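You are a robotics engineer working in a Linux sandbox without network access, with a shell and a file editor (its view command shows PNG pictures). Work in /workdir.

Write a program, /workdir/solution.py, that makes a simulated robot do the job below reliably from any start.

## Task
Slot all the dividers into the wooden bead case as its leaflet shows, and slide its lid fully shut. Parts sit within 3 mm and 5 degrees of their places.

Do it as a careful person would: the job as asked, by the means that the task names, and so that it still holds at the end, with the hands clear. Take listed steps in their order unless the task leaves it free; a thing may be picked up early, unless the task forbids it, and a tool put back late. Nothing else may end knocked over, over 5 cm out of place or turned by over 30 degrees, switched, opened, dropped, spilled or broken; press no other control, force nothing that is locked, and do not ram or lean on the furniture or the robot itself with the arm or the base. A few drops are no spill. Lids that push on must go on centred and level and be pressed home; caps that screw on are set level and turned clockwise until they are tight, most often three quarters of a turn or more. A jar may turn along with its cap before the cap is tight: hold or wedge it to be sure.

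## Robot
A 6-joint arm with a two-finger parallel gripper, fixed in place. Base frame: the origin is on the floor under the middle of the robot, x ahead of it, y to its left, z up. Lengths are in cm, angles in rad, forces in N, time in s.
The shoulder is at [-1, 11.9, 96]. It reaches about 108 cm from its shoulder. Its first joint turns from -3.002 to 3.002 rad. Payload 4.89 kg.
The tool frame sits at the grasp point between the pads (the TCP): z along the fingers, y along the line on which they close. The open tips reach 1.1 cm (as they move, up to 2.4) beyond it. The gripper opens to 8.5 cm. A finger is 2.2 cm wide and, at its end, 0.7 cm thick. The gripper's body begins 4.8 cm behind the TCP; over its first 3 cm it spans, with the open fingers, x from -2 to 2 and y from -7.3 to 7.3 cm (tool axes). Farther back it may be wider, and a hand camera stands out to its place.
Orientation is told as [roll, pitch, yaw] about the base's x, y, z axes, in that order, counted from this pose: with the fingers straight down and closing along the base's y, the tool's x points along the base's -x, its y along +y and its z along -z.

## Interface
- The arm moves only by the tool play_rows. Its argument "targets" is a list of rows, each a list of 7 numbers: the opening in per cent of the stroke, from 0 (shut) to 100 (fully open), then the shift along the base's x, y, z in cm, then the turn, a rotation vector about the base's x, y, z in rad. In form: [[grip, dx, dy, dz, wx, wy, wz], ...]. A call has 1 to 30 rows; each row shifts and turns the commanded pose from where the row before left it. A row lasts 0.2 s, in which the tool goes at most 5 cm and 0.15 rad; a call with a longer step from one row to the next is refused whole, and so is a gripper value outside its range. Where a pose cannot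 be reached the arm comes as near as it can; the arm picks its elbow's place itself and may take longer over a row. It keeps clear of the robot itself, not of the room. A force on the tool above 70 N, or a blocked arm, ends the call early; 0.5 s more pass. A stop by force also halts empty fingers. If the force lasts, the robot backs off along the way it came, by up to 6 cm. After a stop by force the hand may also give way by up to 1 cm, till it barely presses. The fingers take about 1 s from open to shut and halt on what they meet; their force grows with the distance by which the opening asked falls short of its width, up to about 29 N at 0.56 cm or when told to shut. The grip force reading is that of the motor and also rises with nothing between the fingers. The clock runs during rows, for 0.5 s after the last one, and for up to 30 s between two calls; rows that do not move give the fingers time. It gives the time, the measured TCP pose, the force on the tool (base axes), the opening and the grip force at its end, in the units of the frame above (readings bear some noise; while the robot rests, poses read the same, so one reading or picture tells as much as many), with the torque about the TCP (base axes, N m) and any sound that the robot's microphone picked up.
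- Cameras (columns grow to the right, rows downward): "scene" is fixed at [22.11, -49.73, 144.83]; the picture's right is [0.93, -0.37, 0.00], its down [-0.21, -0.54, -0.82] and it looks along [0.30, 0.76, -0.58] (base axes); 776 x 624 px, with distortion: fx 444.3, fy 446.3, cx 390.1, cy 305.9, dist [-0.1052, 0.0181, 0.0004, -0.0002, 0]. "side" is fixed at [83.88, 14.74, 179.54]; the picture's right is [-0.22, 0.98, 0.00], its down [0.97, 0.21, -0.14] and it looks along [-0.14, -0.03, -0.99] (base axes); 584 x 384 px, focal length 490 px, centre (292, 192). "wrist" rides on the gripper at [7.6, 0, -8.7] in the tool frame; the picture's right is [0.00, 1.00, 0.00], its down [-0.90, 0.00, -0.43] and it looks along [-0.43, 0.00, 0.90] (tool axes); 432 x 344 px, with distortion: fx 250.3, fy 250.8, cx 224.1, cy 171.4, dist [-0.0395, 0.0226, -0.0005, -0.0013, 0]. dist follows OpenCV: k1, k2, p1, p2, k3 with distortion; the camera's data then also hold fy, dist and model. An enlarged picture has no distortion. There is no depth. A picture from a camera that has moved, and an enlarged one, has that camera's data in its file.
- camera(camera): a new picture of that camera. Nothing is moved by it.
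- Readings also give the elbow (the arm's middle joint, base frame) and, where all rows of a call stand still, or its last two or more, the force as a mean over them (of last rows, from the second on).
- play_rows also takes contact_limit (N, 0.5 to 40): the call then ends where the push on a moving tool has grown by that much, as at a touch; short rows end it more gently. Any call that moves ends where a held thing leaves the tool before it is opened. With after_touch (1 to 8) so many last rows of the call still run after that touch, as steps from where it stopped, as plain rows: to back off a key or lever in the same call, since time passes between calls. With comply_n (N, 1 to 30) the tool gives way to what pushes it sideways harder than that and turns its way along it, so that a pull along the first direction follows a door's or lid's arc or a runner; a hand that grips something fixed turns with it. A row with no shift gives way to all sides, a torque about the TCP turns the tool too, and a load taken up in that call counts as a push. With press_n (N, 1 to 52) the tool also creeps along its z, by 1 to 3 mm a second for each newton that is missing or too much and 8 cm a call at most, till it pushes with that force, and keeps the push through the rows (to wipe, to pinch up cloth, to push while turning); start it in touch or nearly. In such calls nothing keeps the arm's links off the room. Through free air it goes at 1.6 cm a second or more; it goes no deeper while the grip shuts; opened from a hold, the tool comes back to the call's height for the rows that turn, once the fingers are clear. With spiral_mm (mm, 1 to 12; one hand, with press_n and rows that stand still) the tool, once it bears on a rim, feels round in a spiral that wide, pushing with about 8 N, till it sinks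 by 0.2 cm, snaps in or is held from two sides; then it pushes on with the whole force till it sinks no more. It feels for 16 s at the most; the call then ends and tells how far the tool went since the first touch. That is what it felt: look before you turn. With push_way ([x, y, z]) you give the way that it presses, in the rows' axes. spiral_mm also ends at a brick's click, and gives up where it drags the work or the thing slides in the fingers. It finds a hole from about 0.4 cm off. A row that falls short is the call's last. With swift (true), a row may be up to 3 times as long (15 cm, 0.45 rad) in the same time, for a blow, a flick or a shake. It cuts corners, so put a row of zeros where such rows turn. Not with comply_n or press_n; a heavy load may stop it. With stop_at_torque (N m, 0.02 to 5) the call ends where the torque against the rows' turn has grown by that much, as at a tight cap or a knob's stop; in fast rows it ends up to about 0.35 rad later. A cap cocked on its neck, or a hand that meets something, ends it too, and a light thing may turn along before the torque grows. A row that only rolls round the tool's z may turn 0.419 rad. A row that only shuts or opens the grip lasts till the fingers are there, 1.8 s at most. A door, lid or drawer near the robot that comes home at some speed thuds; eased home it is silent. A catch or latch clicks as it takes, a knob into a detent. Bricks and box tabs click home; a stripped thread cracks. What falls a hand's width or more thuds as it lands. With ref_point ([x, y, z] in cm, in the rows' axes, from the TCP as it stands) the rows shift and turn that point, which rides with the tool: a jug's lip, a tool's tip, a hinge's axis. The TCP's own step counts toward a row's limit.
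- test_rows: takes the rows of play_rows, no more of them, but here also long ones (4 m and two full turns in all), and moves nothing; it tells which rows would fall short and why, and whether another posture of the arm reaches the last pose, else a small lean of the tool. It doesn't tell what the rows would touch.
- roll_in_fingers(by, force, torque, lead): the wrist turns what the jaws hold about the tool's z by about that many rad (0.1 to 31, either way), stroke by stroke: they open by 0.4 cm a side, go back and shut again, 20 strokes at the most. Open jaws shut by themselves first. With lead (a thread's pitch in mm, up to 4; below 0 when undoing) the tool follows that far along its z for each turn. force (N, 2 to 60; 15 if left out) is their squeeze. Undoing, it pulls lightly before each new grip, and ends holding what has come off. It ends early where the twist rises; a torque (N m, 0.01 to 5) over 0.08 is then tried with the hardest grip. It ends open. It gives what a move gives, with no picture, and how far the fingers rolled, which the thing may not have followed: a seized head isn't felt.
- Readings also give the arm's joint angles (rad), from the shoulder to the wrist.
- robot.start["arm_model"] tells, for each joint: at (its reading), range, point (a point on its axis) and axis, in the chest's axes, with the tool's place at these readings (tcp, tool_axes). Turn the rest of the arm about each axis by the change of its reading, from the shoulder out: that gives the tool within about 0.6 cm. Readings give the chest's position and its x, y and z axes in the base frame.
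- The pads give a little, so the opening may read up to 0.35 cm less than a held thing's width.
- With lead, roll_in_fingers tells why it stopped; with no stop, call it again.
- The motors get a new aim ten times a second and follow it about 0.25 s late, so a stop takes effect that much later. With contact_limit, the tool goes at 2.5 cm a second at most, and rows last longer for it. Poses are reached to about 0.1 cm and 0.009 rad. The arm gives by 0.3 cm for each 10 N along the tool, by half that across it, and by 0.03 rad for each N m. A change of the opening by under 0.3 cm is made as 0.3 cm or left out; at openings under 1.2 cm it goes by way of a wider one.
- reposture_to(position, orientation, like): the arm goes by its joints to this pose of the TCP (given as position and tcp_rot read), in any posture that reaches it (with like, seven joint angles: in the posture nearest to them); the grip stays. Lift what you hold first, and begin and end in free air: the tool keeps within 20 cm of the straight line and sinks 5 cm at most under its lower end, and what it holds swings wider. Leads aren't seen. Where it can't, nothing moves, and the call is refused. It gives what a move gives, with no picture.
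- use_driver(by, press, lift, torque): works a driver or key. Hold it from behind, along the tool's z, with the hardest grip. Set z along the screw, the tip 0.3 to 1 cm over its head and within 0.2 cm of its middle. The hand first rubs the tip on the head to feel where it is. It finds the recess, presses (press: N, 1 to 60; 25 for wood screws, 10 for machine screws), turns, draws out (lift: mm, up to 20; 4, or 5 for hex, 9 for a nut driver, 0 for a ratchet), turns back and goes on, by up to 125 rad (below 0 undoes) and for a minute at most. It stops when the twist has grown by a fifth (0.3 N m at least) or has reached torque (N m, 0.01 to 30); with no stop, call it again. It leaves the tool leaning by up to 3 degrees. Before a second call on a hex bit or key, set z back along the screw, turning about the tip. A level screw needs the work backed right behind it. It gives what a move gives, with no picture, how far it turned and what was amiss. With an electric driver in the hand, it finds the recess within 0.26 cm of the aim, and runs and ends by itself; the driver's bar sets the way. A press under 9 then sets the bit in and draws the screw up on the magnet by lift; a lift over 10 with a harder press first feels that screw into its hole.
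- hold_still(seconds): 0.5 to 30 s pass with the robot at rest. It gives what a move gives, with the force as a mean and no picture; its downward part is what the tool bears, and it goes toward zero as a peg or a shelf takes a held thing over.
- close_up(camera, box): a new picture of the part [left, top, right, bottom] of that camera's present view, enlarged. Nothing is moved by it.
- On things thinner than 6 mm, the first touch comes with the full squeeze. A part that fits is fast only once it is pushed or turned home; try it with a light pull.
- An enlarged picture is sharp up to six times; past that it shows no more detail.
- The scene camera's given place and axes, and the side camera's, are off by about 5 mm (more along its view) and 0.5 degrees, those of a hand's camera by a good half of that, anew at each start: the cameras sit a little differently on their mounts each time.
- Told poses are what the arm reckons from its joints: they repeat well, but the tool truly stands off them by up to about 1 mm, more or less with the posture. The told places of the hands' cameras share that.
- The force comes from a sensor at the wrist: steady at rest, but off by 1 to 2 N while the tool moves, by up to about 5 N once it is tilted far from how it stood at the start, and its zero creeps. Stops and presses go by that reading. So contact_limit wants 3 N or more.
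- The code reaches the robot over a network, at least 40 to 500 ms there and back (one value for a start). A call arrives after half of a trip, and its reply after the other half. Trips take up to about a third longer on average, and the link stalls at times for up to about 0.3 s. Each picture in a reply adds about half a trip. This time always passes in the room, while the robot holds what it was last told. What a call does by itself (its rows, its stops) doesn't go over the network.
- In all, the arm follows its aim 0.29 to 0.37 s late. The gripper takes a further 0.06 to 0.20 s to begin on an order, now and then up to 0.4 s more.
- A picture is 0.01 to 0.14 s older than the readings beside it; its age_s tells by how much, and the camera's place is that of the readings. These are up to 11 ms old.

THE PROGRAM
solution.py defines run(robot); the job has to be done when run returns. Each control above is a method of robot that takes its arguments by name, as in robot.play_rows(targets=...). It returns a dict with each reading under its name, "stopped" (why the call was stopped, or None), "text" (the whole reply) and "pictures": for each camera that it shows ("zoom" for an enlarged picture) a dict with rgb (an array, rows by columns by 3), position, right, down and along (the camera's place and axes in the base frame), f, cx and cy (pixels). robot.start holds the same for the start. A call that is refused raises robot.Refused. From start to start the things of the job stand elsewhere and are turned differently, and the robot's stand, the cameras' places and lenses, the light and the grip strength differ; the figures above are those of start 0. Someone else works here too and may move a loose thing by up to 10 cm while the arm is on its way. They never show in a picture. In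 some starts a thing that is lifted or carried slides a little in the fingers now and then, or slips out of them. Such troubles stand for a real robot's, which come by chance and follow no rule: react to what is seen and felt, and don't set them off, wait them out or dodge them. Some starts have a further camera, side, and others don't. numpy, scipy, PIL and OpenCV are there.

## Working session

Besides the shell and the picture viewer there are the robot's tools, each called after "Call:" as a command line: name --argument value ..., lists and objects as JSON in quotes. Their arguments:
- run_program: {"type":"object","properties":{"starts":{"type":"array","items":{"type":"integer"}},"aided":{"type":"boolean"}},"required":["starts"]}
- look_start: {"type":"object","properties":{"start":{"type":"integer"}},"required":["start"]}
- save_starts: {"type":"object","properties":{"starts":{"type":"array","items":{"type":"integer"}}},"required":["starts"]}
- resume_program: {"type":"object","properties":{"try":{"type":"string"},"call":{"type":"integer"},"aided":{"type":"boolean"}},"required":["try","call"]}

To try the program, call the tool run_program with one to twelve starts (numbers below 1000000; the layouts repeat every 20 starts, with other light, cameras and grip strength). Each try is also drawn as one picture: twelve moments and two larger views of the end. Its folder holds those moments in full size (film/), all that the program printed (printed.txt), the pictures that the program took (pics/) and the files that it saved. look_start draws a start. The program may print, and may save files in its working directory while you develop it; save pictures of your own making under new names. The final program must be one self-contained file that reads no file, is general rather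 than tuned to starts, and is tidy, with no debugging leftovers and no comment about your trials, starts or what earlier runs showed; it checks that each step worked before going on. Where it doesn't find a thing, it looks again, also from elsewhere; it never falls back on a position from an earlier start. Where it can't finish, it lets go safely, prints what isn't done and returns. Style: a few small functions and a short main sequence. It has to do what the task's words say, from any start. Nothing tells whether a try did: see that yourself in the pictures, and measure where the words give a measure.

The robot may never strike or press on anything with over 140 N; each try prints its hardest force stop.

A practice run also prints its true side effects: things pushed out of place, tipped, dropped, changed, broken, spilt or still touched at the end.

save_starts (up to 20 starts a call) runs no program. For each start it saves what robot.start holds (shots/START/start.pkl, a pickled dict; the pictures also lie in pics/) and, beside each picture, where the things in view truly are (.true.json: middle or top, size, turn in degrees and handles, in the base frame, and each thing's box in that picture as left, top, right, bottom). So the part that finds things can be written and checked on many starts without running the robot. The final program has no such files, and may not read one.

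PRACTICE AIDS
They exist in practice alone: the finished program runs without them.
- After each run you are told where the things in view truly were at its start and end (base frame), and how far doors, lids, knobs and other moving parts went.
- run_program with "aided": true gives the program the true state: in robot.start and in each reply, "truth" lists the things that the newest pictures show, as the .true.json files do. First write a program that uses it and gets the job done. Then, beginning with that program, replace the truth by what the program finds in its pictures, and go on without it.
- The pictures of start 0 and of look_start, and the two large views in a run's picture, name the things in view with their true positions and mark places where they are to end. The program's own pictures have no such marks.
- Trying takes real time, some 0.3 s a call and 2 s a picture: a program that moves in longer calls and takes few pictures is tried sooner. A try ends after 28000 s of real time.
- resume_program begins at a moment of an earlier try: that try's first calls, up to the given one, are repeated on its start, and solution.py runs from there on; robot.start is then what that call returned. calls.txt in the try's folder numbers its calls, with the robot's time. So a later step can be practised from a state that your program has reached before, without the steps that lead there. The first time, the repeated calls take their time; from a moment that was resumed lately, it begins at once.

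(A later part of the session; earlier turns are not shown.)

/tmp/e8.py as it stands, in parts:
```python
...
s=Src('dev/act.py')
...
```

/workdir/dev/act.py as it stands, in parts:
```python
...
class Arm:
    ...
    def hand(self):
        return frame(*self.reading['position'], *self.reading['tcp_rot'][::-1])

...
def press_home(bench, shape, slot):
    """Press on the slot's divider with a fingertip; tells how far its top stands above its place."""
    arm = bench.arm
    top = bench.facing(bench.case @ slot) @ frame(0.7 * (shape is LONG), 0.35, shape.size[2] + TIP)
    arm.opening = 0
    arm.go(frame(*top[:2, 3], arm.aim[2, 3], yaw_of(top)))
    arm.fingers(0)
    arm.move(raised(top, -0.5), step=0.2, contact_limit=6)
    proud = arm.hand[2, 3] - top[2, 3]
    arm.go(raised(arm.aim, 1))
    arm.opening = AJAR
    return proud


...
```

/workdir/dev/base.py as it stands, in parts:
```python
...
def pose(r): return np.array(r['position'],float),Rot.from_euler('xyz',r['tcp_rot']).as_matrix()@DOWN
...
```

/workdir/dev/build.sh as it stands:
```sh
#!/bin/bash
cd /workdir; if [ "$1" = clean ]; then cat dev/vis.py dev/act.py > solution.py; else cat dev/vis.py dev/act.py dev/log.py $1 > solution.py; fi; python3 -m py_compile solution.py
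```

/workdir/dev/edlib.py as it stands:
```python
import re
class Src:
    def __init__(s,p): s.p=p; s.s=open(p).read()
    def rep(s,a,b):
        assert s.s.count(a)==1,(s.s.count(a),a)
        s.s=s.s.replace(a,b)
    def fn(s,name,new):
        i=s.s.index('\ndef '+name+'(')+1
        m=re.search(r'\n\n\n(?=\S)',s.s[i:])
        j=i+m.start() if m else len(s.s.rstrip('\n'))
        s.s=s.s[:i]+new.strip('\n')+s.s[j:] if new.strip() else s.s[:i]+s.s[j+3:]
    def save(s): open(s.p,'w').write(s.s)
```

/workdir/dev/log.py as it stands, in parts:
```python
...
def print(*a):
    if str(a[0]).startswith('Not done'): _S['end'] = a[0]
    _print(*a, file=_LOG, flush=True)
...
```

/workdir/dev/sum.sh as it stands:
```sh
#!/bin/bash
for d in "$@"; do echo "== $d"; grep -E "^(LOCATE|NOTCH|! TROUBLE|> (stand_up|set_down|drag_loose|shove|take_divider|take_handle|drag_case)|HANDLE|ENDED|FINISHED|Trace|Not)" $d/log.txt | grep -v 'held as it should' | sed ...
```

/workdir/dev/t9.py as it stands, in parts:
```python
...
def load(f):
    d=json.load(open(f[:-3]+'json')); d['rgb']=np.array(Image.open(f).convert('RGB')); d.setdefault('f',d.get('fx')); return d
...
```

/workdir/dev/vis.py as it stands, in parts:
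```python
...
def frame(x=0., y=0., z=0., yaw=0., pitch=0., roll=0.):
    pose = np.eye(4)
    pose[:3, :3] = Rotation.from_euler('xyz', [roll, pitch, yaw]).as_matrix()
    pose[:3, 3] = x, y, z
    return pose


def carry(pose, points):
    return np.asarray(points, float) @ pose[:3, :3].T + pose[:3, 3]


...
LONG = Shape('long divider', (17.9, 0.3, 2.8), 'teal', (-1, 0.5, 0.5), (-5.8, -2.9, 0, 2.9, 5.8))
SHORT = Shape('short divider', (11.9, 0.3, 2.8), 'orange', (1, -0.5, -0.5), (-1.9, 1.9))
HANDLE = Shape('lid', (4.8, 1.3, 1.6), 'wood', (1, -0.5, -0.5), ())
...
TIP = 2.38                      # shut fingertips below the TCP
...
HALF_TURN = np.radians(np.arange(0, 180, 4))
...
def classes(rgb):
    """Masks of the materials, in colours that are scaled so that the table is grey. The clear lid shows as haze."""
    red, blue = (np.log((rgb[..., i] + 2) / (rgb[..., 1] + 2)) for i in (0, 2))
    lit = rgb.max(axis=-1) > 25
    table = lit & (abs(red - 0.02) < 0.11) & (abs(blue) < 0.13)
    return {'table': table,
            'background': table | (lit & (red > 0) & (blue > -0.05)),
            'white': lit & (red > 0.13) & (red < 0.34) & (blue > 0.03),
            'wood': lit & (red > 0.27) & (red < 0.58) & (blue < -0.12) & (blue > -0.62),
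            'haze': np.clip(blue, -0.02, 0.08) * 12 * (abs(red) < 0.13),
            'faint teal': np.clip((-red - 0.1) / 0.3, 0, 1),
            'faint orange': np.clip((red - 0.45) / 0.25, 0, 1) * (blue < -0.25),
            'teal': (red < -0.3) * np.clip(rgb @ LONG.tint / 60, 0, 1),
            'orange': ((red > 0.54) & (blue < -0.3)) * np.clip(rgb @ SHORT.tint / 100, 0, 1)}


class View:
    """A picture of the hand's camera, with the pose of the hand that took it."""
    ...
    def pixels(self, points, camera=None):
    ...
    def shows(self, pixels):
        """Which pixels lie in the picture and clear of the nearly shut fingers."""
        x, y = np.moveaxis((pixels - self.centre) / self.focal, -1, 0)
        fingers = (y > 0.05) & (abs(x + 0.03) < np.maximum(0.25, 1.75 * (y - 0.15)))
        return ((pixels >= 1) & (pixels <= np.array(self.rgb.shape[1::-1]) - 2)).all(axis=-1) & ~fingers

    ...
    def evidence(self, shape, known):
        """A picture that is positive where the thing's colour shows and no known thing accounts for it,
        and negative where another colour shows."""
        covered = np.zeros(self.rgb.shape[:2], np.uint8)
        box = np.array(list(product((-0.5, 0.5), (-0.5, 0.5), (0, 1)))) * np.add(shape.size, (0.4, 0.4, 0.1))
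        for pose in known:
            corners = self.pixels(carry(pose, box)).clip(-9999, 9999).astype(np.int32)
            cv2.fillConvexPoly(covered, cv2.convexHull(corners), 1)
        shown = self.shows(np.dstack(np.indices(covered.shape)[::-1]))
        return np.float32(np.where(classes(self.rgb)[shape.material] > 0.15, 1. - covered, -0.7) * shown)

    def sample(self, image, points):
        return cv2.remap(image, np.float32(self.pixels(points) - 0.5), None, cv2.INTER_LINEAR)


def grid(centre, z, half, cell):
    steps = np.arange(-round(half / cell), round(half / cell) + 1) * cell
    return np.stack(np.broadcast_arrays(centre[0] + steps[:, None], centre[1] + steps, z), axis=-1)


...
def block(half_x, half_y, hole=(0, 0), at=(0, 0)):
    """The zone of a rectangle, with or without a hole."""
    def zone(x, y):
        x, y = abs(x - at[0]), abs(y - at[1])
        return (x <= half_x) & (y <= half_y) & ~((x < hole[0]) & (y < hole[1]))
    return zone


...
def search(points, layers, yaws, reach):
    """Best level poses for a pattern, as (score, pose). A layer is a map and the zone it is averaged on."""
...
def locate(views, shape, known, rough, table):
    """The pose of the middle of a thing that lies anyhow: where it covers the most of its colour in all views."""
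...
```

```bash
cd /workdir && cat > /tmp/ev.py <<'E'
import sys,pickle
exec(open('dev/vis.py').read())
from PIL import Image
rows=[]
for f in sys.argv[1:]:
    d=pickle.load(open(f,'rb'))
    shape={s.name:s for s in (LONG,SHORT,HANDLE)}[d['shape']]
    row=[];row2=[]
    for vv in d['views']:
        v=View.__new__(View); vars(v).update(vv)
        c=v.pixels(d['pose'][:3,3][None])[0].astype(int)
        im=np.clip(v.rgb*1.3,0,255).astype(np.uint8); ev=v.evidence(shape,d['known'])
        e=np.dstack([np.clip(ev,0,1)*255,np.clip(ev,0,1)*255,(ev==0)*160]).astype(np.uint8)
        for a,r in((im,row),(e,row2)):
            r.append(np.array(Image.fromarray(a).crop((c[0]-70,c[1]-80,c[0]+70,c[1]+80)).resize((420,480),Image.NEAREST)))
    rows+=[np.hstack(row),np.hstack(row2)]
Image.fromarray(np.vstack(rows)).save('/tmp/ev.png')
E
python3 /tmp/ev.py runs/029_start220/stray02.pkl
```

```text
(no output)
```

View /tmp/ev.png

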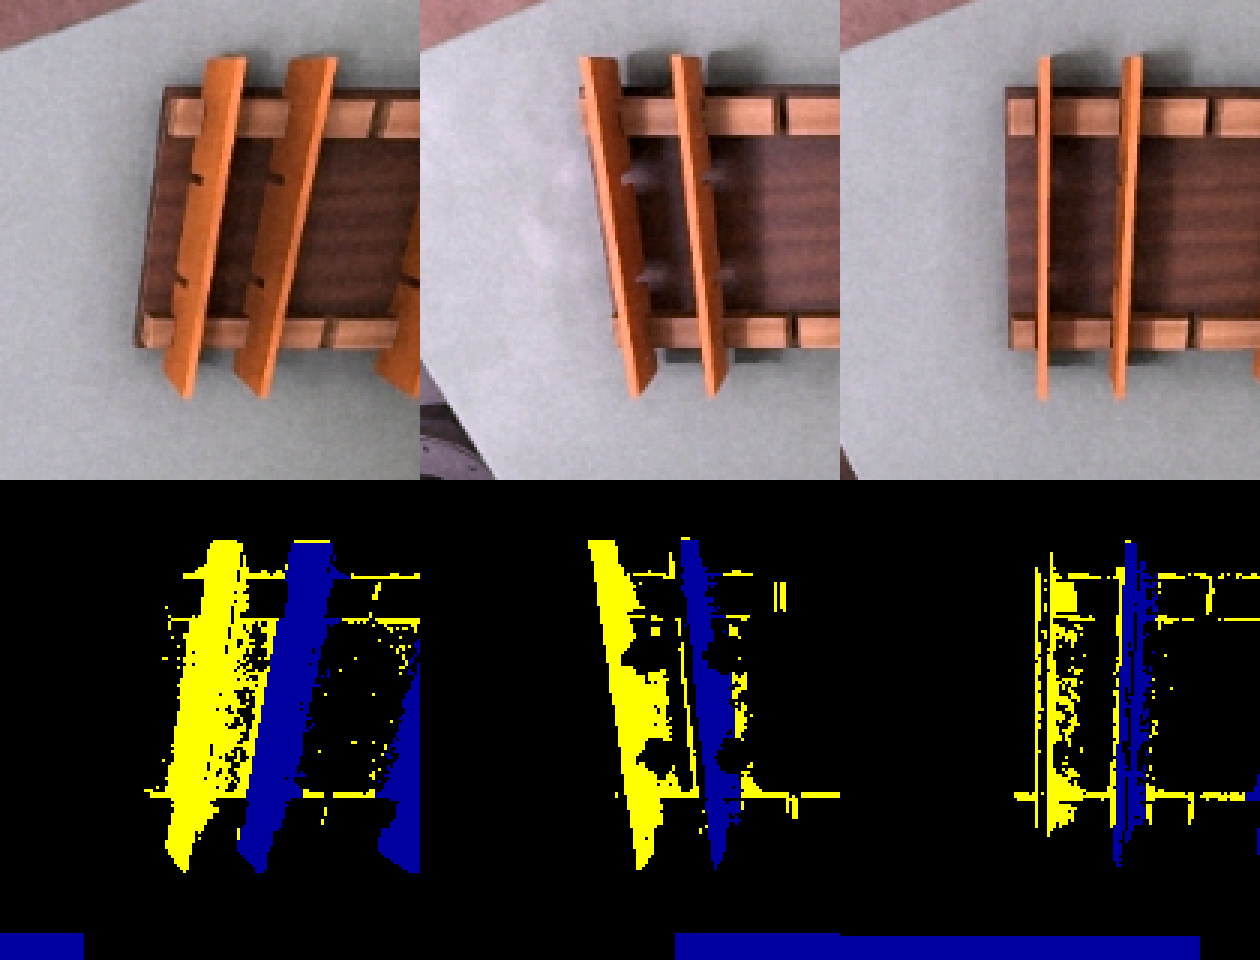

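```bash
cd /workdir && cat > dev/t17.py <<'E'
import sys,pickle,glob,os
from multiprocessing import Pool
exec(open('dev/vis.py').read())
def load(f):
    d=pickle.load(open(f,'rb'))
    if 'truth' not in d or not d['truth'] or d['shape']=='lid': return None
    shape={s.name:s for s in (LONG,SHORT)}.get(d['shape'])
    if shape is None: return None
    views=[]
    for vv in d['views']:
        v=View.__new__(View); vars(v).update(vv); views.append(v)
    ts=[t for t in d['truth'] if shape.name in t['name']]
    if not ts or not hasattr(views[0],'told') or np.shape(d['rough'])!=(4,4): return None
    t=min(ts,key=lambda t:norm(np.array(t['centre'])-d['pose'][:3,3]))
    return shape,views,d,t
def score(pose,t):
    tilt=np.degrees(np.arccos(abs(pose[2,2]))); tt=min(t['tilt'],180-t['tilt'])
    return norm((pose[:3,3]-t['centre'])[:2]),pose[2,3]-t['centre'][2],tilt-tt
if __name__=='__main__':
    fs=sorted(glob.glob('runs/*/stray*.pkl')); good=[]
    for f in fs:
        try:
            x=load(f)
        except Exception as e: x=None
        if x: good.append((f,x))
    print(len(fs),len(good),os.cpu_count())
    pickle.dump([f for f,_ in good],open('/tmp/good.pkl','wb'))
    for f,(shape,views,d,t) in good:
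        s=score(d['pose'],t)
        if s[0]>0.45 or abs(s[1])>0.6 or abs(s[2])>20: print(f,shape.name,np.round(s,2),t['centre'],t['tilt'])
E
python3 dev/t17.py
```

```text
604 274 2
runs/017_start64/stray03.pkl short divider [  0.27   1.44 -31.21] [70.7, 4.5, 74.5] 90
runs/017_start64/stray04.pkl short divider [  0.26   1.15 -26.05] [70.2, 3.6, 74.5] 90
runs/017_start64/stray05.pkl short divider [  0.15   1.03 -21.03] [70.1, 3.6, 74.5] 90
runs/017_start64/stray06.pkl short divider [  0.09   0.88 -22.6 ] [70.1, 3.6, 74.5] 90
runs/017_start64/stray07.pkl short divider [  0.25   1.04 -27.26] [70.1, 3.6, 74.5] 90
runs/017_start64/stray08.pkl short divider [  0.16   1.25 -30.5 ] [70.1, 3.6, 74.5] 90
runs/017_start64/stray09.pkl short divider [  0.16   1.23 -26.72] [70.1, 3.6, 74.5] 90
runs/017_start64/stray10.pkl short divider [  0.17   1.09 -27.48] [70.1, 3.6, 74.5] 90
runs/017_start64/stray11.pkl short divider [  0.08   1.16 -18.95] [70.1, 3.6, 74.5] 90
runs/017_start64/stray12.pkl short divider [  0.22   1.19 -27.  ] [70.1, 3.5, 74.5] 90
runs/017_start64/stray13.pkl short divider [  0.15   1.24 -30.28] [70.1, 3.5, 74.5] 90
runs/017_start64/stray14.pkl short divider [  0.24   1.18 -27.85] [70.1, 3.5, 74.5] 90
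runs/017_start64/stray15.pkl short divider [  0.2    1.28 -27.38] [70.1, 3.5, 74.5] 90
runs/018_start100/stray01.pkl short divider [ 0.38  0.35 30.92] [75.6, 31.9, 76.0] 8
runs/018_start107/stray01.pkl short divider [ 0.25 -0.28 24.14] [70.2, 33.8, 76.0] 0
runs/019_start111/stray01.pkl short divider [ 2.75  4.26 85.8 ] [85.5, 39.0, 76.0] 0
runs/022_start135/stray01.pkl short divider [  0.07   0.77 -12.38] [71.3, 34.2, 75.7] 90
runs/023_start153/stray01.pkl long divider [  0.06   0.63 -23.37] [63.9, 27.7, 75.7] 90
runs/023_start157/stray08.pkl short divider [ 0.39 -0.49 40.95] [58.6, 35.6, 76.0] 0
runs/023_start157/stray09.pkl short divider [ 0.53 -0.65 40.77] [64.8, 37.4, 76.0] 0
runs/024_start144/stray09.pkl short divider [ 0.18  0.61 -1.26] [78.0, 26.4, 74.7] 90
runs/024_start146/stray19.pkl short divider [ 0.61  0.06 -5.02] [80.2, -4.4, 76.0] 91
runs/024_start175/stray02.pkl long divider [  0.18   0.64 -24.41] [74.7, 33.6, 75.7] 90
runs/025_start172/stray01.pkl short divider [ 0.51  0.16 12.91] [64.3, 30.0, 76.0] 3
runs/028_start220/stray01.pkl short divider [ 3.4  -0.38 10.93] [80.9, 30.2, 76.0] 0
runs/029_start220/stray02.pkl short divider [ 0.36  0.37 37.66] [69.7, 33.8, 76.0] 0
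runs/029_start220/stray03.pkl short divider [ 0.34  0.22 38.61] [69.7, 33.8, 76.0] 0
runs/029_start220/stray04.pkl short divider [ 0.3   0.29 35.51] [69.7, 33.8, 76.0] 0
runs/029_start220/stray05.pkl short divider [ 0.27  0.04 35.19] [69.7, 33.7, 76.0] 0
runs/029_start220/stray06.pkl short divider [ 3.700e-01 -1.000e-02  3.319e+01] [69.7, 33.7, 76.0] 0
runs/029_start235/stray06.pkl short divider [ 0.31  0.23 24.96] [73.3, 34.2, 76.0] 0
runs/029_start235/stray07.pkl short divider [ 0.25  0.26 24.97] [73.3, 34.2, 76.0] 7
runs/029_start239/stray01.pkl short divider [ 0.35 -0.23 25.49] [79.8, 31.5, 76.0] 0
```

```bash
cd /workdir && cat > /tmp/v.py <<'E'
import sys; sys.path.insert(0,'dev')
from t17 import *
for f in ('runs/029_start220/stray02.pkl','runs/029_start239/stray01.pkl','runs/023_start157/stray08.pkl'):
    shape,views,d,t=load(f); print(f)
    for v in views[1:]:
        c=v.pixels(np.array([t['centre']])+(0,0,0))[0].astype(int)
        row=v.rgb[c[1],c[0]-9:c[0]+14]
        print(' r  ',' '.join('%4d'%x for x in row[:,0]))
        print(' red',' '.join('%4d'%(100*np.log((p[0]+2)/(p[1]+2))) for p in row))
        print(' blu',' '.join('%4d'%(100*np.log((p[2]+2)/(p[1]+2))) for p in row))
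        print(' tin',' '.join('%4d'%(p@SHORT.tint) for p in row)); print()
E
python3 /tmp/v.py
```

```text
runs/029_start220/stray02.pkl
 r    134  138  123  126  183  208  208  109   90   90   86   82   76   71   68   51   26   23   23   23   26   28   26
 red    1    7   18   36   43   50   51   89  104   97   87   90   99  102   86   97  151  106   96  116   77   90  107
 blu    3    7    3  -13  -18  -21  -20 -126 -147  -77  -69  -68  -80  -71  -42  -54 -115 -106  -85 -139  -44  -51 -158
 tin    0    4   18   45   75   95   95   81   72   66   60   58   57   53   45   37   24   19   18   20   17   20   22

 r     90   88   83   83   82   77   77   89  155  201  202  113   36   31   29   28   31   34   34   33   31   36   36
 red   39   42   47   44   42   45   50   66   55   53   51   66  128   86   80   77   70   73   64   52   75   60   60
 blu   -1    0    0   -3   -1    2   -7  -48  -33  -30  -25  -63 -167 -122  -50  -80  -44  -15   -5  -41  -50  -14  -26
 tin   31   30   32   31   29   28   33   53   79   99   95   69   32   24   20   20   20   20   17   18   20   19   20

runs/029_start239/stray01.pkl
 r     80   79   78   76   76   82  106  145  169  168  139   93   50   33   31   33   35   36   38   41   41   43   44
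 red   45   45   44   45   49   54   58   57   57   58   60   67   87   87   76   76   71   69   69   64   64   65   63
 blu   -4   -2   -4   -6  -12  -25  -33  -35  -38  -39  -39  -52 -105 -100  -45  -30  -32  -36  -41  -31  -38  -35  -26
 tin   31   30   30   30   33   41   56   77   89   90   76   56   37   25   20   20   21   22   23   23   24   25   24

 r     82   80   77   76   77   79   94  132  170  179  155  104   53   39   36   37   38   40   40   41   43   46   47
 red   47   48   46   45   46   54   61   58   56   57   60   67   89   81   64   67   61   66   62   60   61   64   59
 blu   -8   -5   -8  -10  -10  -18  -32  -35  -35  -40  -42  -62 -167  -61  -33  -33  -42  -34  -38  -35  -32  -24  -20
 tin   34   33   31   31   32   38   51   71   89   96   86   65   41   27   21   22   22   23   23   23   24   25   24

runs/023_start157/stray08.pkl
 r     83   86  116  165  185  173  132   99   90   89   86   80   72   67   63   44   30   30   30   30   33   37   37
 red   48   55   59   58   60   63   73   87   82   83   81   83   88   91   84   87   95   74   68   74   72   61   66
 blu  -13  -26  -32  -31  -36  -42  -65 -105  -93  -83  -77  -88  -90  -90  -63  -76  -82  -68  -48  -31  -43  -44  -39
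 tin   36   43   62   87  100   98   85   72   64   62   60   57   52   50   43   31   23   20   19   19   21   21   22

 r     81   81   80   77   75   76   97  142  171  169  130   72   39   38   38   39   41   41   44   46   47   50   55
 red   49   47   49   50   50   57   64   61   60   58   62   76   87   74   69   67   59   63   57   54   57   53   50
 blu  -10   -9   -5   -9  -12  -28  -41  -38  -40  -38  -46  -85 -139  -43  -24  -28  -21  -30  -29  -25  -20  -29  -23
 tin   34   33   33   34   33   40   55   78   94   91   75   49   30   24   22   22   22   23   23   23   24   26   26
```

```bash
cd /workdir && cat > /tmp/b.py <<'E'
import sys; sys.path.insert(0,'dev')
import os; os.environ['OMP_NUM_THREADS']='1'; os.environ['OPENBLAS_NUM_THREADS']='1'
import t17
from t17 import *
cv2.setNumThreads(1)
def make(lo,hi,top):
    def evidence(self, shape, known):
        covered = np.zeros(self.rgb.shape[:2], np.uint8)
        box = np.array(list(product((-0.5, 0.5), (-0.5, 0.5), (0, 1)))) * np.add(shape.size, (0.4, 0.4, 0.1))
        for pose in known:
            corners = self.pixels(carry(pose, box)).clip(-9999, 9999).astype(np.int32)
            cv2.fillConvexPoly(covered, cv2.convexHull(corners), 1)
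        shown = self.shows(np.dstack(np.indices(covered.shape)[::-1]))
        c=classes(self.rgb)[shape.material]
        if top: c=np.maximum(c,(self.rgb@shape.tint>top)*1.)
        e=np.interp(c,(lo,hi),(-0.7,1))
        return np.float32(np.minimum(e,1-covered)*shown)
    return evidence
VAR={'base':make(0.15,0.151,0),'ramp':make(0.15,0.35,0),'ramp2':make(0.2,0.4,0),'ramptop':make(0.15,0.35,88)}
def job(f):
    shape,views,d,t=load(f); out={}
    if shape is not SHORT: return f,None
    for k,e in VAR.items():
        View.evidence=e
        out[k]=score(locate(views,shape,d['known'],d['rough'],d['table']),t)
    return f,out
fs=pickle.load(open('/tmp/good.pkl','rb'))
with Pool(2) as p: R={f:o for f,o in p.map(job,fs) if o}
pickle.dump(R,open('/tmp/R.pkl','wb'))
for k in VAR:
    a=np.abs([o[k] for o in R.values()]); print(k,len(a),np.median(a,axis=0).round(2),np.percentile(a,90,axis=0).round(2),((a[:,0]>0.45)|(a[:,1]>0.6)|(a[:,2]>20)).sum())
for f,o in R.items():
    if any(s[0]>0.45 or abs(s[1])>0.6 or abs(s[2])>20 for s in o.values()): print(f[5:],*[np.round(s,1).tolist() for s in o.values()])
E
time python3 /tmp/b.py
```

```text
base 168 [0.16 0.17 5.23] [ 0.31  0.56 28.66] 31
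ramp 168 [0.15 0.16 4.43] [ 0.25  0.48 16.37] 18
ramp2 168 [0.14 0.16 4.2 ] [ 0.23  0.5  16.47] 17
ramptop 168 [0.14 0.16 4.71] [ 0.23  0.53 15.89] 18
017_start64/stray03.pkl [0.3, 1.4, -32.4] [0.2, 1.2, -35.5] [0.3, 1.0, -38.1] [0.2, 1.2, -35.5]
017_start64/stray04.pkl [0.3, 1.2, -27.6] [0.2, 1.0, -34.9] [0.2, 1.0, -36.3] [0.2, 1.0, -34.9]
017_start64/stray05.pkl [0.1, 0.9, -26.3] [0.2, 1.0, -34.3] [0.1, 0.9, -39.1] [0.2, 1.0, -34.3]
017_start64/stray06.pkl [0.2, 1.0, -27.0] [0.1, 1.1, -34.5] [0.3, 1.0, -38.8] [0.1, 1.1, -34.5]
017_start64/stray07.pkl [0.2, 1.0, -29.2] [0.1, 1.2, -36.9] [0.0, 1.0, -38.5] [0.1, 1.2, -36.9]
017_start64/stray08.pkl [0.2, 1.2, -32.4] [0.1, 1.0, -36.9] [0.1, 1.1, -41.9] [0.1, 1.0, -36.9]
017_start64/stray09.pkl [0.2, 1.2, -29.8] [0.2, 1.2, -37.8] [0.1, 1.1, -38.8] [0.2, 1.2, -37.8]
017_start64/stray10.pkl [0.2, 1.1, -29.3] [0.1, 1.0, -31.4] [0.1, 1.1, -35.7] [0.1, 1.0, -31.4]
017_start64/stray11.pkl [0.1, 1.2, -28.4] [0.2, 1.0, -32.6] [0.0, 1.0, -35.1] [0.2, 1.0, -32.6]
017_start64/stray12.pkl [0.3, 1.0, -26.8] [0.2, 1.1, -33.5] [0.4, 1.0, -35.6] [0.2, 1.1, -33.5]
017_start64/stray13.pkl [0.2, 1.4, -34.2] [0.2, 1.1, -33.9] [0.1, 0.9, -38.3] [0.2, 1.1, -33.9]
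017_start64/stray14.pkl [0.3, 1.1, -29.6] [0.3, 1.0, -32.4] [0.2, 1.0, -38.1] [0.3, 1.0, -32.4]
017_start64/stray15.pkl [0.2, 1.3, -30.7] [0.1, 1.1, -34.4] [0.2, 1.0, -42.0] [0.1, 1.1, -34.4]
018_start100/stray01.pkl [0.4, 0.4, 30.7] [0.1, 0.2, 0.1] [0.1, 0.2, -0.3] [0.1, 0.3, 2.3]
018_start107/stray01.pkl [0.3, -0.3, 24.1] [0.1, -0.1, 19.9] [0.1, -0.0, 18.7] [0.1, -0.0, 19.9]
019_start111/stray01.pkl [2.8, 4.3, 85.8] [2.4, 1.0, 14.2] [3.3, 4.4, 71.8] [2.2, 1.2, 15.0]
022_start135/stray01.pkl [0.1, 0.8, -12.4] [0.1, 0.8, -12.3] [0.1, 0.8, -12.3] [0.0, 0.8, -12.3]
023_start157/stray08.pkl [0.4, -0.5, 40.7] [0.0, 0.4, 10.8] [0.2, 0.1, 8.1] [0.0, 0.4, 10.9]
023_start157/stray09.pkl [0.5, -0.6, 40.4] [0.1, 0.1, 7.0] [0.1, 0.1, 6.9] [0.1, 0.1, 6.9]
024_start144/stray09.pkl [0.2, 0.6, -1.3] [0.2, 0.6, -1.3] [0.2, 0.6, -1.3] [0.2, 0.6, -1.3]
024_start146/stray19.pkl [0.6, 0.1, -5.0] [0.1, -0.1, -0.1] [0.1, -0.1, -0.3] [0.1, -0.1, -0.1]
025_start172/stray01.pkl [0.5, 0.2, 12.9] [0.4, 0.1, 9.2] [0.4, -0.2, 8.9] [0.4, 0.1, 10.9]
028_start220/stray01.pkl [3.4, -0.4, 10.9] [4.3, -0.4, 12.7] [28.4, 2.9, 36.4] [4.3, -0.4, 12.7]
029_start220/stray02.pkl [0.4, 0.4, 37.7] [0.2, -0.0, 3.2] [0.2, -0.1, 3.3] [0.1, 0.0, 6.4]
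029_start220/stray03.pkl [0.3, 0.2, 38.9] [0.2, 0.1, 3.9] [0.1, 0.1, 2.7] [0.1, 0.1, 6.9]
029_start220/stray04.pkl [0.3, 0.3, 35.5] [0.1, -0.1, 8.2] [0.1, -0.1, 7.7] [0.1, 0.1, 5.3]
029_start220/stray05.pkl [0.3, 0.0, 35.2] [0.1, 0.0, 3.9] [0.2, -0.0, 5.8] [0.1, 0.2, 6.8]
029_start220/stray06.pkl [0.4, -0.0, 33.3] [0.1, -0.1, 8.5] [0.1, -0.1, 7.9] [0.1, 0.2, 6.6]
029_start235/stray06.pkl [0.3, 0.2, 25.1] [0.3, 0.3, 23.0] [0.2, 0.3, 7.0] [0.5, 0.2, 20.1]
029_start235/stray07.pkl [0.3, 0.3, 24.8] [0.3, 0.3, 0.9] [0.3, 0.3, -0.0] [0.4, 0.5, 3.0]
029_start239/stray01.pkl [0.3, -0.2, 25.5] [0.2, -0.3, 18.6] [0.2, -0.2, 15.9] [0.2, -0.3, 18.7]
real	8m13.011s
user	15m44.691s
sys	0m11.435s
```

```bash
cd /workdir && cat > /tmp/b2.py <<'E'
src=open('/tmp/b.py').read()
exec(src[:src.index('def job')])
VAR={k:VAR[k] for k in ('base','ramp2')}
def job(f):
    shape,views,d,t=load(f); out={}; sc={}
    for k,e in VAR.items():
        View.evidence=e
        if shape is LONG: out[k]=score(locate(views,shape,d['known'],d['rough'],d['table']),t)
        v=views[-1]; points=grid(v.hand[:2,3],d['table']+1.5,18,0.3)
        colour=v.sample(v.evidence(shape,d['known']),points).clip(0)
        s,p=search(points,[(colour, block(shape.size[0] / 2, width)) for width in (0.3, 1.4)],HALF_TURN,10)[0]
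        sc[k]=round(float(s),2),round(norm((p[:3,3]-t['centre'])[:2]),1)
    return f,out,sc,t['tilt'],shape.name
fs=pickle.load(open('/tmp/good.pkl','rb'))
with Pool(2) as p: A=p.map(job,fs)
R={f:o for f,o,*_ in A if o}
for k in VAR:
    a=np.abs([o[k] for o in R.values()]); print(k,len(a),np.median(a,axis=0).round(2),np.percentile(a,90,axis=0).round(2),((a[:,0]>0.45)|(a[:,1]>0.6)|(a[:,2]>20)).sum())
for f,o in R.items():
    if any(s[0]>0.45 or abs(s[1])>0.6 or abs(s[2])>20 for s in o.values()): print(f[5:],*[np.round(s,1).tolist() for s in o.values()])
for f,o,sc,tilt,name in A:
    if any(s[0]<0.5 or s[1]>2.5 for s in sc.values()): print(f[5:],name,tilt,sc)
E
time python3 /tmp/b2.py
```

```text
base 106 [0.09 0.17 2.86] [0.2  0.39 8.59] 2
ramp2 106 [0.09 0.2  3.23] [0.16 0.41 9.69] 5
023_start149/stray01.pkl [0.1, 0.5, 5.9] [0.1, 0.7, 7.5]
023_start153/stray01.pkl [0.1, 0.6, -23.4] [0.0, 0.5, -28.1]
024_start146/stray18.pkl [0.0, 0.4, 4.6] [0.1, 0.7, 5.6]
024_start175/stray02.pkl [0.2, 0.6, -24.4] [0.2, 0.5, -30.9]
029_start220/stray01.pkl [0.0, 0.5, 6.8] [0.1, 0.6, 7.3]
017_start62/stray01.pkl long divider 4 {'base': (0.24, np.float64(0.9)), 'ramp2': (0.24, np.float64(0.9))}
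017_start64/stray01.pkl long divider 4 {'base': (0.15, np.float64(0.6)), 'ramp2': (0.15, np.float64(0.6))}
018_start105/stray01.pkl long divider 16 {'base': (0.36, np.float64(1.1)), 'ramp2': (0.36, np.float64(1.1))}
018_start106/stray01.pkl short divider 0 {'base': (1.63, np.float64(18.4)), 'ramp2': (1.59, np.float64(18.4))}
018_start107/stray06.pkl short divider 90 {'base': (1.76, np.float64(12.7)), 'ramp2': (1.73, np.float64(0.1))}
018_start107/stray07.pkl short divider 90 {'base': (1.79, np.float64(14.0)), 'ramp2': (1.72, np.float64(0.1))}
018_start107/stray08.pkl short divider 90 {'base': (1.8, np.float64(13.7)), 'ramp2': (1.72, np.float64(0.1))}
023_start147/stray02.pkl long divider 90 {'base': (1.65, np.float64(2.9)), 'ramp2': (1.64, np.float64(2.9))}
023_start147/stray05.pkl short divider 0 {'base': (0.93, np.float64(10.6)), 'ramp2': (0.84, np.float64(1.5))}
023_start157/stray08.pkl short divider 0 {'base': (1.21, np.float64(6.8)), 'ramp2': (1.15, np.float64(6.5))}
024_start141/stray01.pkl long divider 0 {'base': (0.49, np.float64(0.3)), 'ramp2': (0.48, np.float64(0.3))}
024_start141/stray07.pkl short divider 19 {'base': (0.43, np.float64(15.7)), 'ramp2': (0.34, np.float64(5.1))}
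024_start175/stray05.pkl short divider 0 {'base': (0.89, np.float64(7.0)), 'ramp2': (0.73, np.float64(1.3))}
025_start172/stray01.pkl short divider 3 {'base': (1.12, np.float64(4.8)), 'ramp2': (1.1, np.float64(4.8))}
028_start220/stray01.pkl short divider 0 {'base': (1.92, np.float64(15.5)), 'ramp2': (1.91, np.float64(15.5))}
029_start220/stray01.pkl long divider 0 {'base': (0.46, np.float64(0.7)), 'ramp2': (0.41, np.float64(0.7))}
029_start220/stray02.pkl short divider 0 {'base': (0.92, np.float64(10.2)), 'ramp2': (0.4, np.float64(0.7))}
029_start220/stray03.pkl short divider 0 {'base': (0.85, np.float64(10.1)), 'ramp2': (0.39, np.float64(0.3))}
029_start220/stray04.pkl short divider 0 {'base': (0.84, np.float64(10.2)), 'ramp2': (0.4, np.float64(0.1))}
029_start220/stray05.pkl short divider 0 {'base': (0.85, np.float64(10.1)), 'ramp2': (0.41, np.float64(0.1))}
029_start220/stray06.pkl short divider 0 {'base': (0.83, np.float64(10.2)), 'ramp2': (0.49, np.float64(0.3))}
real	7m9.436s
user	13m49.910s
sys	0m10.904s
```

```bash
cd /workdir && cat > /tmp/e.py <<'E'
import sys; sys.path.insert(0,'dev')
from edlib import Src
s=Src('dev/vis.py')
s.rep('''        return np.float32(np.where(classes(self.rgb)[shape.material] > 0.15, 1. - covered, -0.7) * shown)''',
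'''        colour = np.interp(classes(self.rgb)[shape.material], (0.2, 0.4), (-0.7, 1))
        return np.float32(np.minimum(colour, 1 - covered) * shown)''')
s.rep('rgb @ LONG.tint / 60','rgb @ LONG.tint / 40')
s.save()
s=Src('dev/act.py')
s.rep('frame(0.7 * (shape is LONG), 0.35, shape.size[2] + TIP)','frame(0.7 * (shape is LONG), 0.2, shape.size[2] + TIP)')
s.save()
E
python3 /tmp/e.py; dev/build.sh dev/inj.py; grep -n "inj" dev/inj.py; cat dev/inj.py
```

```text
_INJECT['take_divider'] = 0.5
```

Call:
run_program --starts '[240,244,246,249,253,257]' --aided true

```text
start 240: the program ran to its end; ended at 917 s after 404 calls; force stops 0; side effects: none; picture: runs/031_start240/film.png
truly, at the start (base frame, cm): wooden bead case middle [75.5, 5.5, 76.1], turned 88.0 degrees; long divider middle [84.1, 29.2, 76.0], turned -108.0 degrees; long divider middle [92.7, 26.4, 76.0], turned -108.0 degrees; short divider middle [78.4, 31.0, 76.0], turned -108.0 degrees; short divider middle [81.2, 30.1, 76.0], turned -108.0 degrees; short divider middle [86.9, 28.3, 76.0], turned -108.0 degrees; short divider middle [89.8, 27.4, 76.0], turned -108.0 degrees; short divider middle [95.5, 25.5, 76.0], turned -108.0 degrees; sliding lid middle [72.4, -14.7, 74.9], turned -5.0 degrees
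truly, at the end (base frame, cm): wooden bead case middle [67.2, 9.2, 76.1], turned 87.0 degrees; long divider middle [65.3, 9.3, 75.8], turned 87.0 degrees; long divider middle [69.1, 9.1, 75.8], turned 87.0 degrees; short divider middle [66.9, 3.4, 75.8], turned -3.0 degrees; short divider middle [67.6, 15.0, 75.8], turned -3.0 degrees; short divider middle [67.0, 6.3, 75.8], turned -3.0 degrees; short divider middle [67.4, 12.1, 75.8], turned -3.0 degrees; short divider middle [67.2, 9.2, 75.8], turned -3.0 degrees; sliding lid middle [67.5, 9.2, 78.2], turned 87.0 degrees; case leaflet middle [95.1, -5.2, 88.9], turned -88.0 degrees; divider rack middle [87.6, 28.1, 74.8], turned -108.0 degrees
FINISHED
7 troubles

start 244: the program ran to its end; ended at 1062 s after 459 calls; force stops 0; side effects: none; picture: runs/031_start244/film.png
truly, at the start (base frame, cm): wooden bead case middle [74.6, 4.0, 76.1], turned -123.0 degrees; long divider middle [70.4, 28.4, 76.0], turned -101.0 degrees; long divider middle [79.2, 26.7, 76.0], turned -101.0 degrees; short divider middle [64.5, 29.5, 76.0], turned -101.0 degrees; short divider middle [67.4, 28.9, 76.0], turned -101.0 degrees; short divider middle [73.3, 27.8, 76.0], turned -101.0 degrees; short divider middle [76.3, 27.2, 76.0], turned -101.0 degrees; short divider middle [82.1, 26.1, 76.0], turned -101.0 degrees; sliding lid middle [74.5, -18.6, 74.9], turned 17.0 degrees; divider rack middle [73.3, 27.8, 74.8], turned -101.0 degrees
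truly, at the end (base frame, cm): wooden bead case middle [75.3, 3.5, 76.1], turned -124.0 degrees; long divider middle [76.9, 2.5, 75.8], turned 56.0 degrees; long divider middle [73.7, 4.6, 75.8], turned 56.0 degrees; short divider middle [78.6, 8.4, 75.8], turned 146.0 degrees; short divider middle [72.1, -1.3, 75.8], turned 146.0 degrees; short divider middle [77.0, 5.9, 75.8], turned -34.0 degrees; short divider middle [73.7, 1.1, 75.8], turned -35.0 degrees; short divider middle [75.4, 3.5, 75.8], turned -35.0 degrees; sliding lid middle [75.1, 3.7, 78.2], turned -124.0 degrees; case leaflet middle [96.3, -5.7, 88.9], turned -89.0 degrees; divider rack middle [73.4, 27.8, 74.8], turned -101.0 degrees
FINISHED
16 troubles

start 246: the program ran to its end; ended at 869 s after 429 calls; force stops 0; side effects: none; picture: runs/031_start246/film.png
truly, at the start (base frame, cm): wooden bead case middle [78.1, -10.2, 76.1], turned 160.0 degrees; long divider middle [76.2, 21.5, 76.0], turned -114.0 degrees; long divider middle [84.4, 17.8, 76.0], turned -114.0 degrees; short divider middle [70.8, 24.0, 76.0], turned -114.0 degrees; short divider middle [73.5, 22.8, 76.0], turned -114.0 degrees; short divider middle [79.0, 20.3, 76.0], turned -114.0 degrees; short divider middle [81.7, 19.0, 76.0], turned -114.0 degrees; short divider middle [87.2, 16.6, 76.0], turned -114.0 degrees; sliding lid middle [77.6, -36.5, 74.9], turned 102.0 degrees
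truly, at the end (base frame, cm): wooden bead case middle [77.8, -10.8, 76.1], turned 161.0 degrees; long divider middle [77.2, -12.6, 75.8], turned 161.0 degrees; long divider middle [78.4, -9.0, 75.8], turned 160.0 degrees; short divider middle [83.3, -12.8, 75.8], turned -109.0 degrees; short divider middle [72.3, -8.9, 75.8], turned -109.0 degrees; short divider middle [80.5, -11.8, 75.8], turned -109.0 degrees; short divider middle [75.1, -9.8, 75.8], turned -109.0 degrees; short divider middle [77.7, -10.8, 75.8], turned -109.0 degrees; sliding lid middle [77.8, -10.6, 78.2], turned 161.0 degrees; case leaflet middle [102.0, -8.5, 88.9], turned -92.0 degrees; divider rack middle [79.4, 19.9, 74.8], turned -110.0 degrees; sample stand middle [92.1, -45.5, 82.3], turned -70.0 degrees
FINISHED
13 troubles

start 249: the program ran to its end; ended at 1256 s after 579 calls; force stops 0; side effects: none; picture: runs/031_start249/film.png
truly, at the start (base frame, cm): wooden bead case middle [70.3, -6.6, 76.1], turned 51.0 degrees; long divider middle [69.1, 19.2, 76.0], turned -91.0 degrees; long divider middle [78.1, 19.1, 76.0], turned -91.0 degrees; short divider middle [63.1, 19.3, 76.0], turned -91.0 degrees; short divider middle [66.1, 19.2, 76.0], turned -91.0 degrees; short divider middle [72.1, 19.1, 76.0], turned -91.0 degrees; short divider middle [75.1, 19.1, 76.0], turned -91.0 degrees; short divider middle [81.1, 19.0, 76.0], turned -91.0 degrees; sliding lid middle [66.9, -29.4, 74.9], turned -171.0 degrees; divider rack middle [72.1, 19.1, 74.8], turned -91.0 degrees
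truly, at the end (base frame, cm): wooden bead case middle [66.2, -6.1, 76.1], turned 21.0 degrees; long divider middle [65.5, -4.3, 75.8], turned -159.0 degrees; long divider middle [66.9, -7.9, 75.8], turned 21.0 degrees; short divider middle [60.8, -8.2, 75.8], turned 111.0 degrees; short divider middle [71.6, -4.0, 75.8], turned 111.0 degrees; short divider middle [63.5, -7.1, 75.8], turned 111.0 degrees; short divider middle [68.9, -5.1, 75.8], turned 111.0 degrees; short divider middle [66.2, -6.1, 75.8], turned 111.0 degrees; sliding lid middle [66.3, -6.4, 78.2], turned 21.0 degrees; case leaflet middle [89.9, 1.4, 88.9], turned -90.0 degrees; divider rack middle [71.0, 19.1, 74.8], turned -91.0 degrees; sample stand middle [82.1, -45.5, 82.3], turned -70.0 degrees
FINISHED
24 troubles

start 253: the program ran to its end; ended at 1248 s after 594 calls; force stops 0; side effects: none; picture: runs/031_start253/film.png
truly, at the start (base frame, cm): wooden bead case middle [60.1, 9.3, 76.1], turned 99.0 degrees; long divider middle [66.3, 32.8, 76.0], turned -64.0 degrees; long divider middle [74.4, 36.8, 76.0], turned -64.0 degrees; short divider middle [60.9, 30.2, 76.0], turned -64.0 degrees; short divider middle [63.6, 31.5, 76.0], turned -64.0 degrees; short divider middle [69.0, 34.1, 76.0], turned -64.0 degrees; short divider middle [71.7, 35.4, 76.0], turned -64.0 degrees; short divider middle [77.1, 38.1, 76.0], turned -64.0 degrees; sliding lid middle [56.2, -20.3, 74.9], turned 94.0 degrees; case leaflet middle [82.7, 1.1, 88.9], turned -90.0 degrees; divider rack middle [69.0, 34.1, 74.8], turned -64.0 degrees
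truly, at the end (base frame, cm): wooden bead case middle [53.9, 9.4, 76.1], turned 101.0 degrees; long divider middle [52.0, 9.1, 75.8], turned -79.0 degrees; long divider middle [55.7, 9.8, 75.8], turned -79.0 degrees; short divider middle [55.0, 3.7, 75.8], turned 11.0 degrees; short divider middle [52.8, 15.2, 75.8], turned 11.0 degrees; short divider middle [54.4, 6.6, 75.8], turned 11.0 degrees; short divider middle [53.3, 12.3, 75.8], turned 11.0 degrees; short divider middle [53.8, 9.4, 75.8], turned 10.0 degrees; sliding lid middle [54.2, 9.5, 78.2], turned 101.0 degrees; case leaflet middle [83.8, 1.1, 88.9], turned -87.0 degrees; divider rack middle [69.0, 33.8, 74.8], turned -63.0 degrees; sample stand middle [72.1, -30.5, 82.3], turned -70.0 degrees
FINISHED
26 troubles

start 257: the program ran to its end; ended at 948 s after 425 calls; force stops 0; side effects: none; picture: runs/031_start257/film.png
truly, at the start (base frame, cm): wooden bead case middle [60.9, 1.3, 76.1], turned -69.0 degrees; long divider middle [54.1, 31.3, 76.0], turned -61.0 degrees; long divider middle [62.0, 35.7, 76.0], turned -61.0 degrees; short divider middle [48.9, 28.4, 76.0], turned -61.0 degrees; short divider middle [51.5, 29.9, 76.0], turned -61.0 degrees; short divider middle [56.7, 32.8, 76.0], turned -61.0 degrees; short divider middle [59.3, 34.3, 76.0], turned -61.0 degrees; short divider middle [64.6, 37.2, 76.0], turned -61.0 degrees; sliding lid middle [54.7, -25.2, 74.9], turned 73.0 degrees; case leaflet middle [83.2, 17.4, 88.9], turned -92.0 degrees; sample stand middle [72.1, -30.5, 82.3], turned -70.0 degrees
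truly, at the end (base frame, cm): wooden bead case middle [63.0, 2.0, 76.1], turned -70.0 degrees; long divider middle [64.8, 2.6, 75.8], turned -70.0 degrees; long divider middle [61.3, 1.4, 75.8], turned -70.0 degrees; short divider middle [61.0, 7.4, 75.8], turned 20.0 degrees; short divider middle [65.1, -3.4, 75.8], turned 20.0 degrees; short divider middle [62.1, 4.7, 75.8], turned 20.0 degrees; short divider middle [64.1, -0.7, 75.8], turned 20.0 degrees; short divider middle [63.0, 2.0, 75.8], turned 20.0 degrees; sliding lid middle [62.8, 1.9, 78.2], turned -70.0 degrees; case leaflet middle [83.2, 17.4, 88.9], turned -92.0 degrees; sample stand middle [72.1, -30.5, 82.3], turned -70.0 degrees; divider rack middle [57.1, 33.1, 74.8], turned -61.0 degrees; gold spacer bead middle [60.3, -41.0, 75.4], turned -90.0 degrees; purple round bead middle [65.5, -41.0, 75.7], turned -90.0 degrees; pink melon bead middle [55.1, -41.0, 75.8], turned -90.0 degrees; pin board middle [62.9, -41.0, 74.7], turned -90.0 degrees
FINISHED
10 troubles
```

```bash
cd /workdir && grep -n MOVED runs/031_start*/log.txt | grep -v "rack \[-\?0\.[0-4], -\?0\.[0-4]" ; W=330 dev/sum.sh runs/031_start253 runs/031_start249
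```

```text
runs/031_start240/log.txt:195:MOVED divider rack [-2.2, 0.8, 0.0, 0.0, 0.0] since 107
runs/031_start240/log.txt:432:MOVED divider rack [0.7, -0.3, 0.0, 0.0, 0.0] since 253
runs/031_start240/log.txt:530:MOVED divider rack [2.2, -0.8, 0.0, 0.0, 0.0] since 311
runs/031_start249/log.txt:401:MOVED divider rack [-0.7, 0.0, 0.0, 0.0, 0.0] since 237
runs/031_start253/log.txt:208:MOVED case leaflet [1.1, 0.0, 0.0, 0.6, 0.0] since 116
== runs/031_start253

> take_divider | top 0.35 | 
> take_divider | ! slot_in INJECTED in row 12: LEFT | 
LOCATE 1 [63.38, 36.36, 76.01] [-59.4, -0.1, 84.5] TRUE ([63.3, 36.4, 75.7], -60.0, 90) | > set_down | ! pick_up the isn't held upright | 
LOCATE 2 [57.44, -6.52, 74.25] [-12.1, -0.3, 87.2] TRUE ([57.5, -6.4, 74.1], -12.0, 90) | U 0.0 | L 0.59 | > stand_up | ! stand_up stopped in row 30: LEFT | 
LOCATE 3 [74.62, -19.82, 74.45] [-76.6, -0.9, 82.8] TRUE ([74.6, -19.5, 74.1], -77.0, 90) | U 0.0 | L 0.61 | > stand_up | top 0.34 | 
> take_divider | ! slot_in INJECTED in row 12: LEFT | 
LOCATE 4 [62.26, 30.12, 76.72] [13.0, -24.4, 83.9] TRUE ([62.1, 30.3, 76.7], 13.0, 90) | > set_down | ! pick_up the isn't held upright | 
LOCATE 5 [57.53, -6.55, 74.15] [-11.4, 0.1, 89.0] TRUE ([57.5, -6.5, 74.1], -12.0, 90) | U 0.0 | L 0.61 | > stand_up | top 0.0 | 
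> take_divider | ! slot_in INJECTED in row 13: LEFT | 
LOCATE 6 [62.13, 29.85, 75.29] [12.8, -5.6, -89.1] TRUE ([62.1, 30.0, 74.7], 14.0, 90) | ! pick_up the fingers missed the | 
LOCATE 7 [62.25, 29.88, 75.12] [13.4, -5.2, 86.9] TRUE ([62.1, 30.0, 74.7], 14.0, 90) | ! pick_up the fingers missed the | 
LOCATE 8 [62.23, 29.86, 75.1] [12.9, -6.5, 89.9] TRUE ([62.1, 30.0, 74.7], 14.0, 90) | > drag_loose | ! pick_up the lies out of grasp | 
LOCATE 9 [62.2, 29.89, 75.15] [13.3, -4.9, 86.7] TRUE ([62.0, 30.0, 74.7], 13.0, 90) | ! pick_up the fingers missed the | 
LOCATE 10 [62.06, 30.56, 75.2] [18.0, -6.7, 87.7] TRUE ([61.9, 30.7, 74.7], 18.0, 90) | > set_down | ! pick_up the isn't held upright | 
LOCATE 11 [57.36, -6.63, 74.22] [-11.4, -0.4, 86.7] TRUE ([57.4, -6.5, 74.1], -12.0, 90) | U 0.0 | L 0.59 | > stand_up | ! slot_in stopped in row 5: LEFT | 
LOCATE 12 [67.27, -16.54, 74.28] [76.0, -0.3, -84.2] TRUE ([67.3, -16.5, 74.1], 75.0, 90) | U 0.63 | L 0.0 | > stand_up | top 0.0 | 
> take_divider | ! slot_in INJECTED in row 13: LEFT | 
LOCATE 13 [61.97, 36.29, 75.84] [-50.4, -15.2, 86.1] TRUE ([61.8, 36.4, 75.5], -51.0, 93) | U 0.56 | L 0.0 | > stand_up | top 0.0 | 
> take_divider | ! slot_in INJECTED in row 16: LEFT | 
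LOCATE 14 [63.19, 35.36, 77.43] [-2.7, -0.8, 6.2] TRUE ([62.6, 35.5, 77.0], -4.0, 0) | top 0.0 | 
> take_divider | top 0.0 | 
LOCATE 15 lid [60.14, -20.09, 75.27] [93.5, 5.8, -47.7] TRUE ([56.2, -20.3, 74.9], 94.0, 0) | HANDLE [-28.96, 4.98, 0.3] [-5.2, 0.0, 0.0] | > drag_case | 
LOCATE 16 lid [60.14, -20.19, 75.2] [96.2, -0.2, -46.0] TRUE ([56.2, -20.3, 74.9], 94.0, 0) | HANDLE [-29.98, -0.69, 0.3] [-5.8, 0.0, 0.0] | 
> take_handle | 
LOCATE 17 lid [65.09, 11.38, 78.53] [98.0, 1.0, -46.8] TRUE ([61.2, 10.8, 78.2], 100.0, 1) | HANDLE [-0.1, -11.16, 3.51] [-1.0, 1.3, -0.1] | 
LOCATE 18 lid [58.11, 10.07, 78.55] [100.2, 3.9, -50.6] TRUE ([54.2, 9.5, 78.2], 101.0, 0) | HANDLE [-0.07, -4.27, 3.56] [-0.1, 0.9, -2.5] | FINISHED | 

== runs/031_start249

> take_divider | ! slot_in INJECTED in row 16: LEFT | 
LOCATE 1 [70.15, -1.13, 77.03] [61.1, -15.1, 86.2] TRUE ([70.1, -1.1, 77.0], -119.0, 87) | ! pick_up the fingers missed the | 
LOCATE 2 [69.97, -1.05, 76.99] [60.4, -16.7, 85.4] TRUE ([69.9, -1.0, 77.0], -119.0, 87) | ! pick_up the fingers missed the | 
LOCATE 3 [69.81, -0.89, 76.99] [60.9, -16.3, 82.8] TRUE ([69.7, -0.9, 77.0], -119.0, 87) | > drag_loose | ! pick_up the lies out of grasp | 
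LOCATE 4 [70.88, -1.3, 77.23] [58.8, -16.7, 84.1] TRUE ([70.8, -1.3, 77.0], -121.0, 88) | > set_down | ! pick_up the isn't held upright | 
LOCATE 5 [61.01, 2.28, 74.29] [59.9, -0.6, 86.1] TRUE ([60.9, 2.3, 74.1], -120.0, 90) | U 0.69 | L 0.01 | > stand_up | top 0.28 | 
> take_divider | ! slot_in INJECTED in row 14: LEFT | 
LOCATE 6 [69.83, 17.55, 75.96] [90.2, -1.5, 84.7] TRUE ([69.7, 17.5, 75.7], -90.0, 90) | > set_down | ! pick_up the isn't held upright | 
LOCATE 7 [60.96, 2.25, 74.4] [59.2, -1.7, -88.5] TRUE ([60.9, 2.3, 74.1], 60.0, 90) | U 0.01 | L 0.67 | > stand_up | top 0.21 | 
> take_divider | ! slot_in INJECTED in row 12: LEFT | 
LOCATE 8 [67.98, 19.27, 77.72] [45.9, -2.8, 89.3] TRUE ([68.0, 19.3, 77.6], -134.0, 90) | U 0.01 | L 0.5 | > stand_up | top 0.0 | 
> take_divider | ! slot_in INJECTED in row 9: LEFT | 
LOCATE 9 [67.63, 19.51, 77.23] [61.9, 0.5, 9.6] TRUE ([67.5, 19.3, 77.0], -118.0, 0) | top 0.0 | 
> take_divider | top 0.0 | 
> take_divider | ! slot_in INJECTED in row 9: LEFT | 
LOCATE 10 [70.16, 19.43, 77.33] [70.5, 1.8, 7.8] TRUE ([70.0, 19.1, 77.0], -110.0, 0) | top 0.0 | 
> take_divider | ! slot_in INJECTED in row 7: LEFT | 
LOCATE 11 [69.94, 19.06, 75.7] [84.0, -1.0, 85.8] TRUE ([69.7, 18.9, 75.7], -95.0, 90) | U 0.55 | L 0.01 | > stand_up | top 0.0 | 
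LOCATE 12 lid [66.41, -25.43, 75.18] [8.1, 2.8, -44.2] TRUE ([66.9, -29.4, 74.9], -171.0, 0) | HANDLE [-17.11, -9.3, 0.3] [139.3, 0.0, 0.0] | > drag_case | 
LOCATE 13 lid [66.41, -25.41, 75.28] [9.0, 2.4, -45.8] TRUE ([66.9, -29.4, 74.9], -171.0, 0) | HANDLE [-7.09, -17.71, 0.3] [167.3, 0.0, 0.0] | 
> take_handle | 
! take_handle the fingers missed the lid | 
LOCATE 14 lid [62.99, -30.94, 75.24] [10.9, 2.7, -48.8] TRUE ([63.6, -34.8, 74.9], -169.0, 0) | HANDLE [-12.32, -21.54, 0.3] [168.6, 0.0, 0.0] | 
> take_handle | 
LOCATE 15 lid [70.58, -16.68, 78.45] [24.0, -1.6, -50.3] TRUE ([68.9, -13.0, 78.2], 22.0, 1) | HANDLE [0.07, -11.07, 3.5] [0.4, -1.3, 0.4] | 
LOCATE 16 lid [67.88, -10.08, 78.67] [20.5, 2.9, -49.9] TRUE ([66.3, -6.4, 78.2], 21.0, 0) | HANDLE [0.03, -4.31, 3.6] [-0.1, 0.1, -2.0] | FINISHED | 
```

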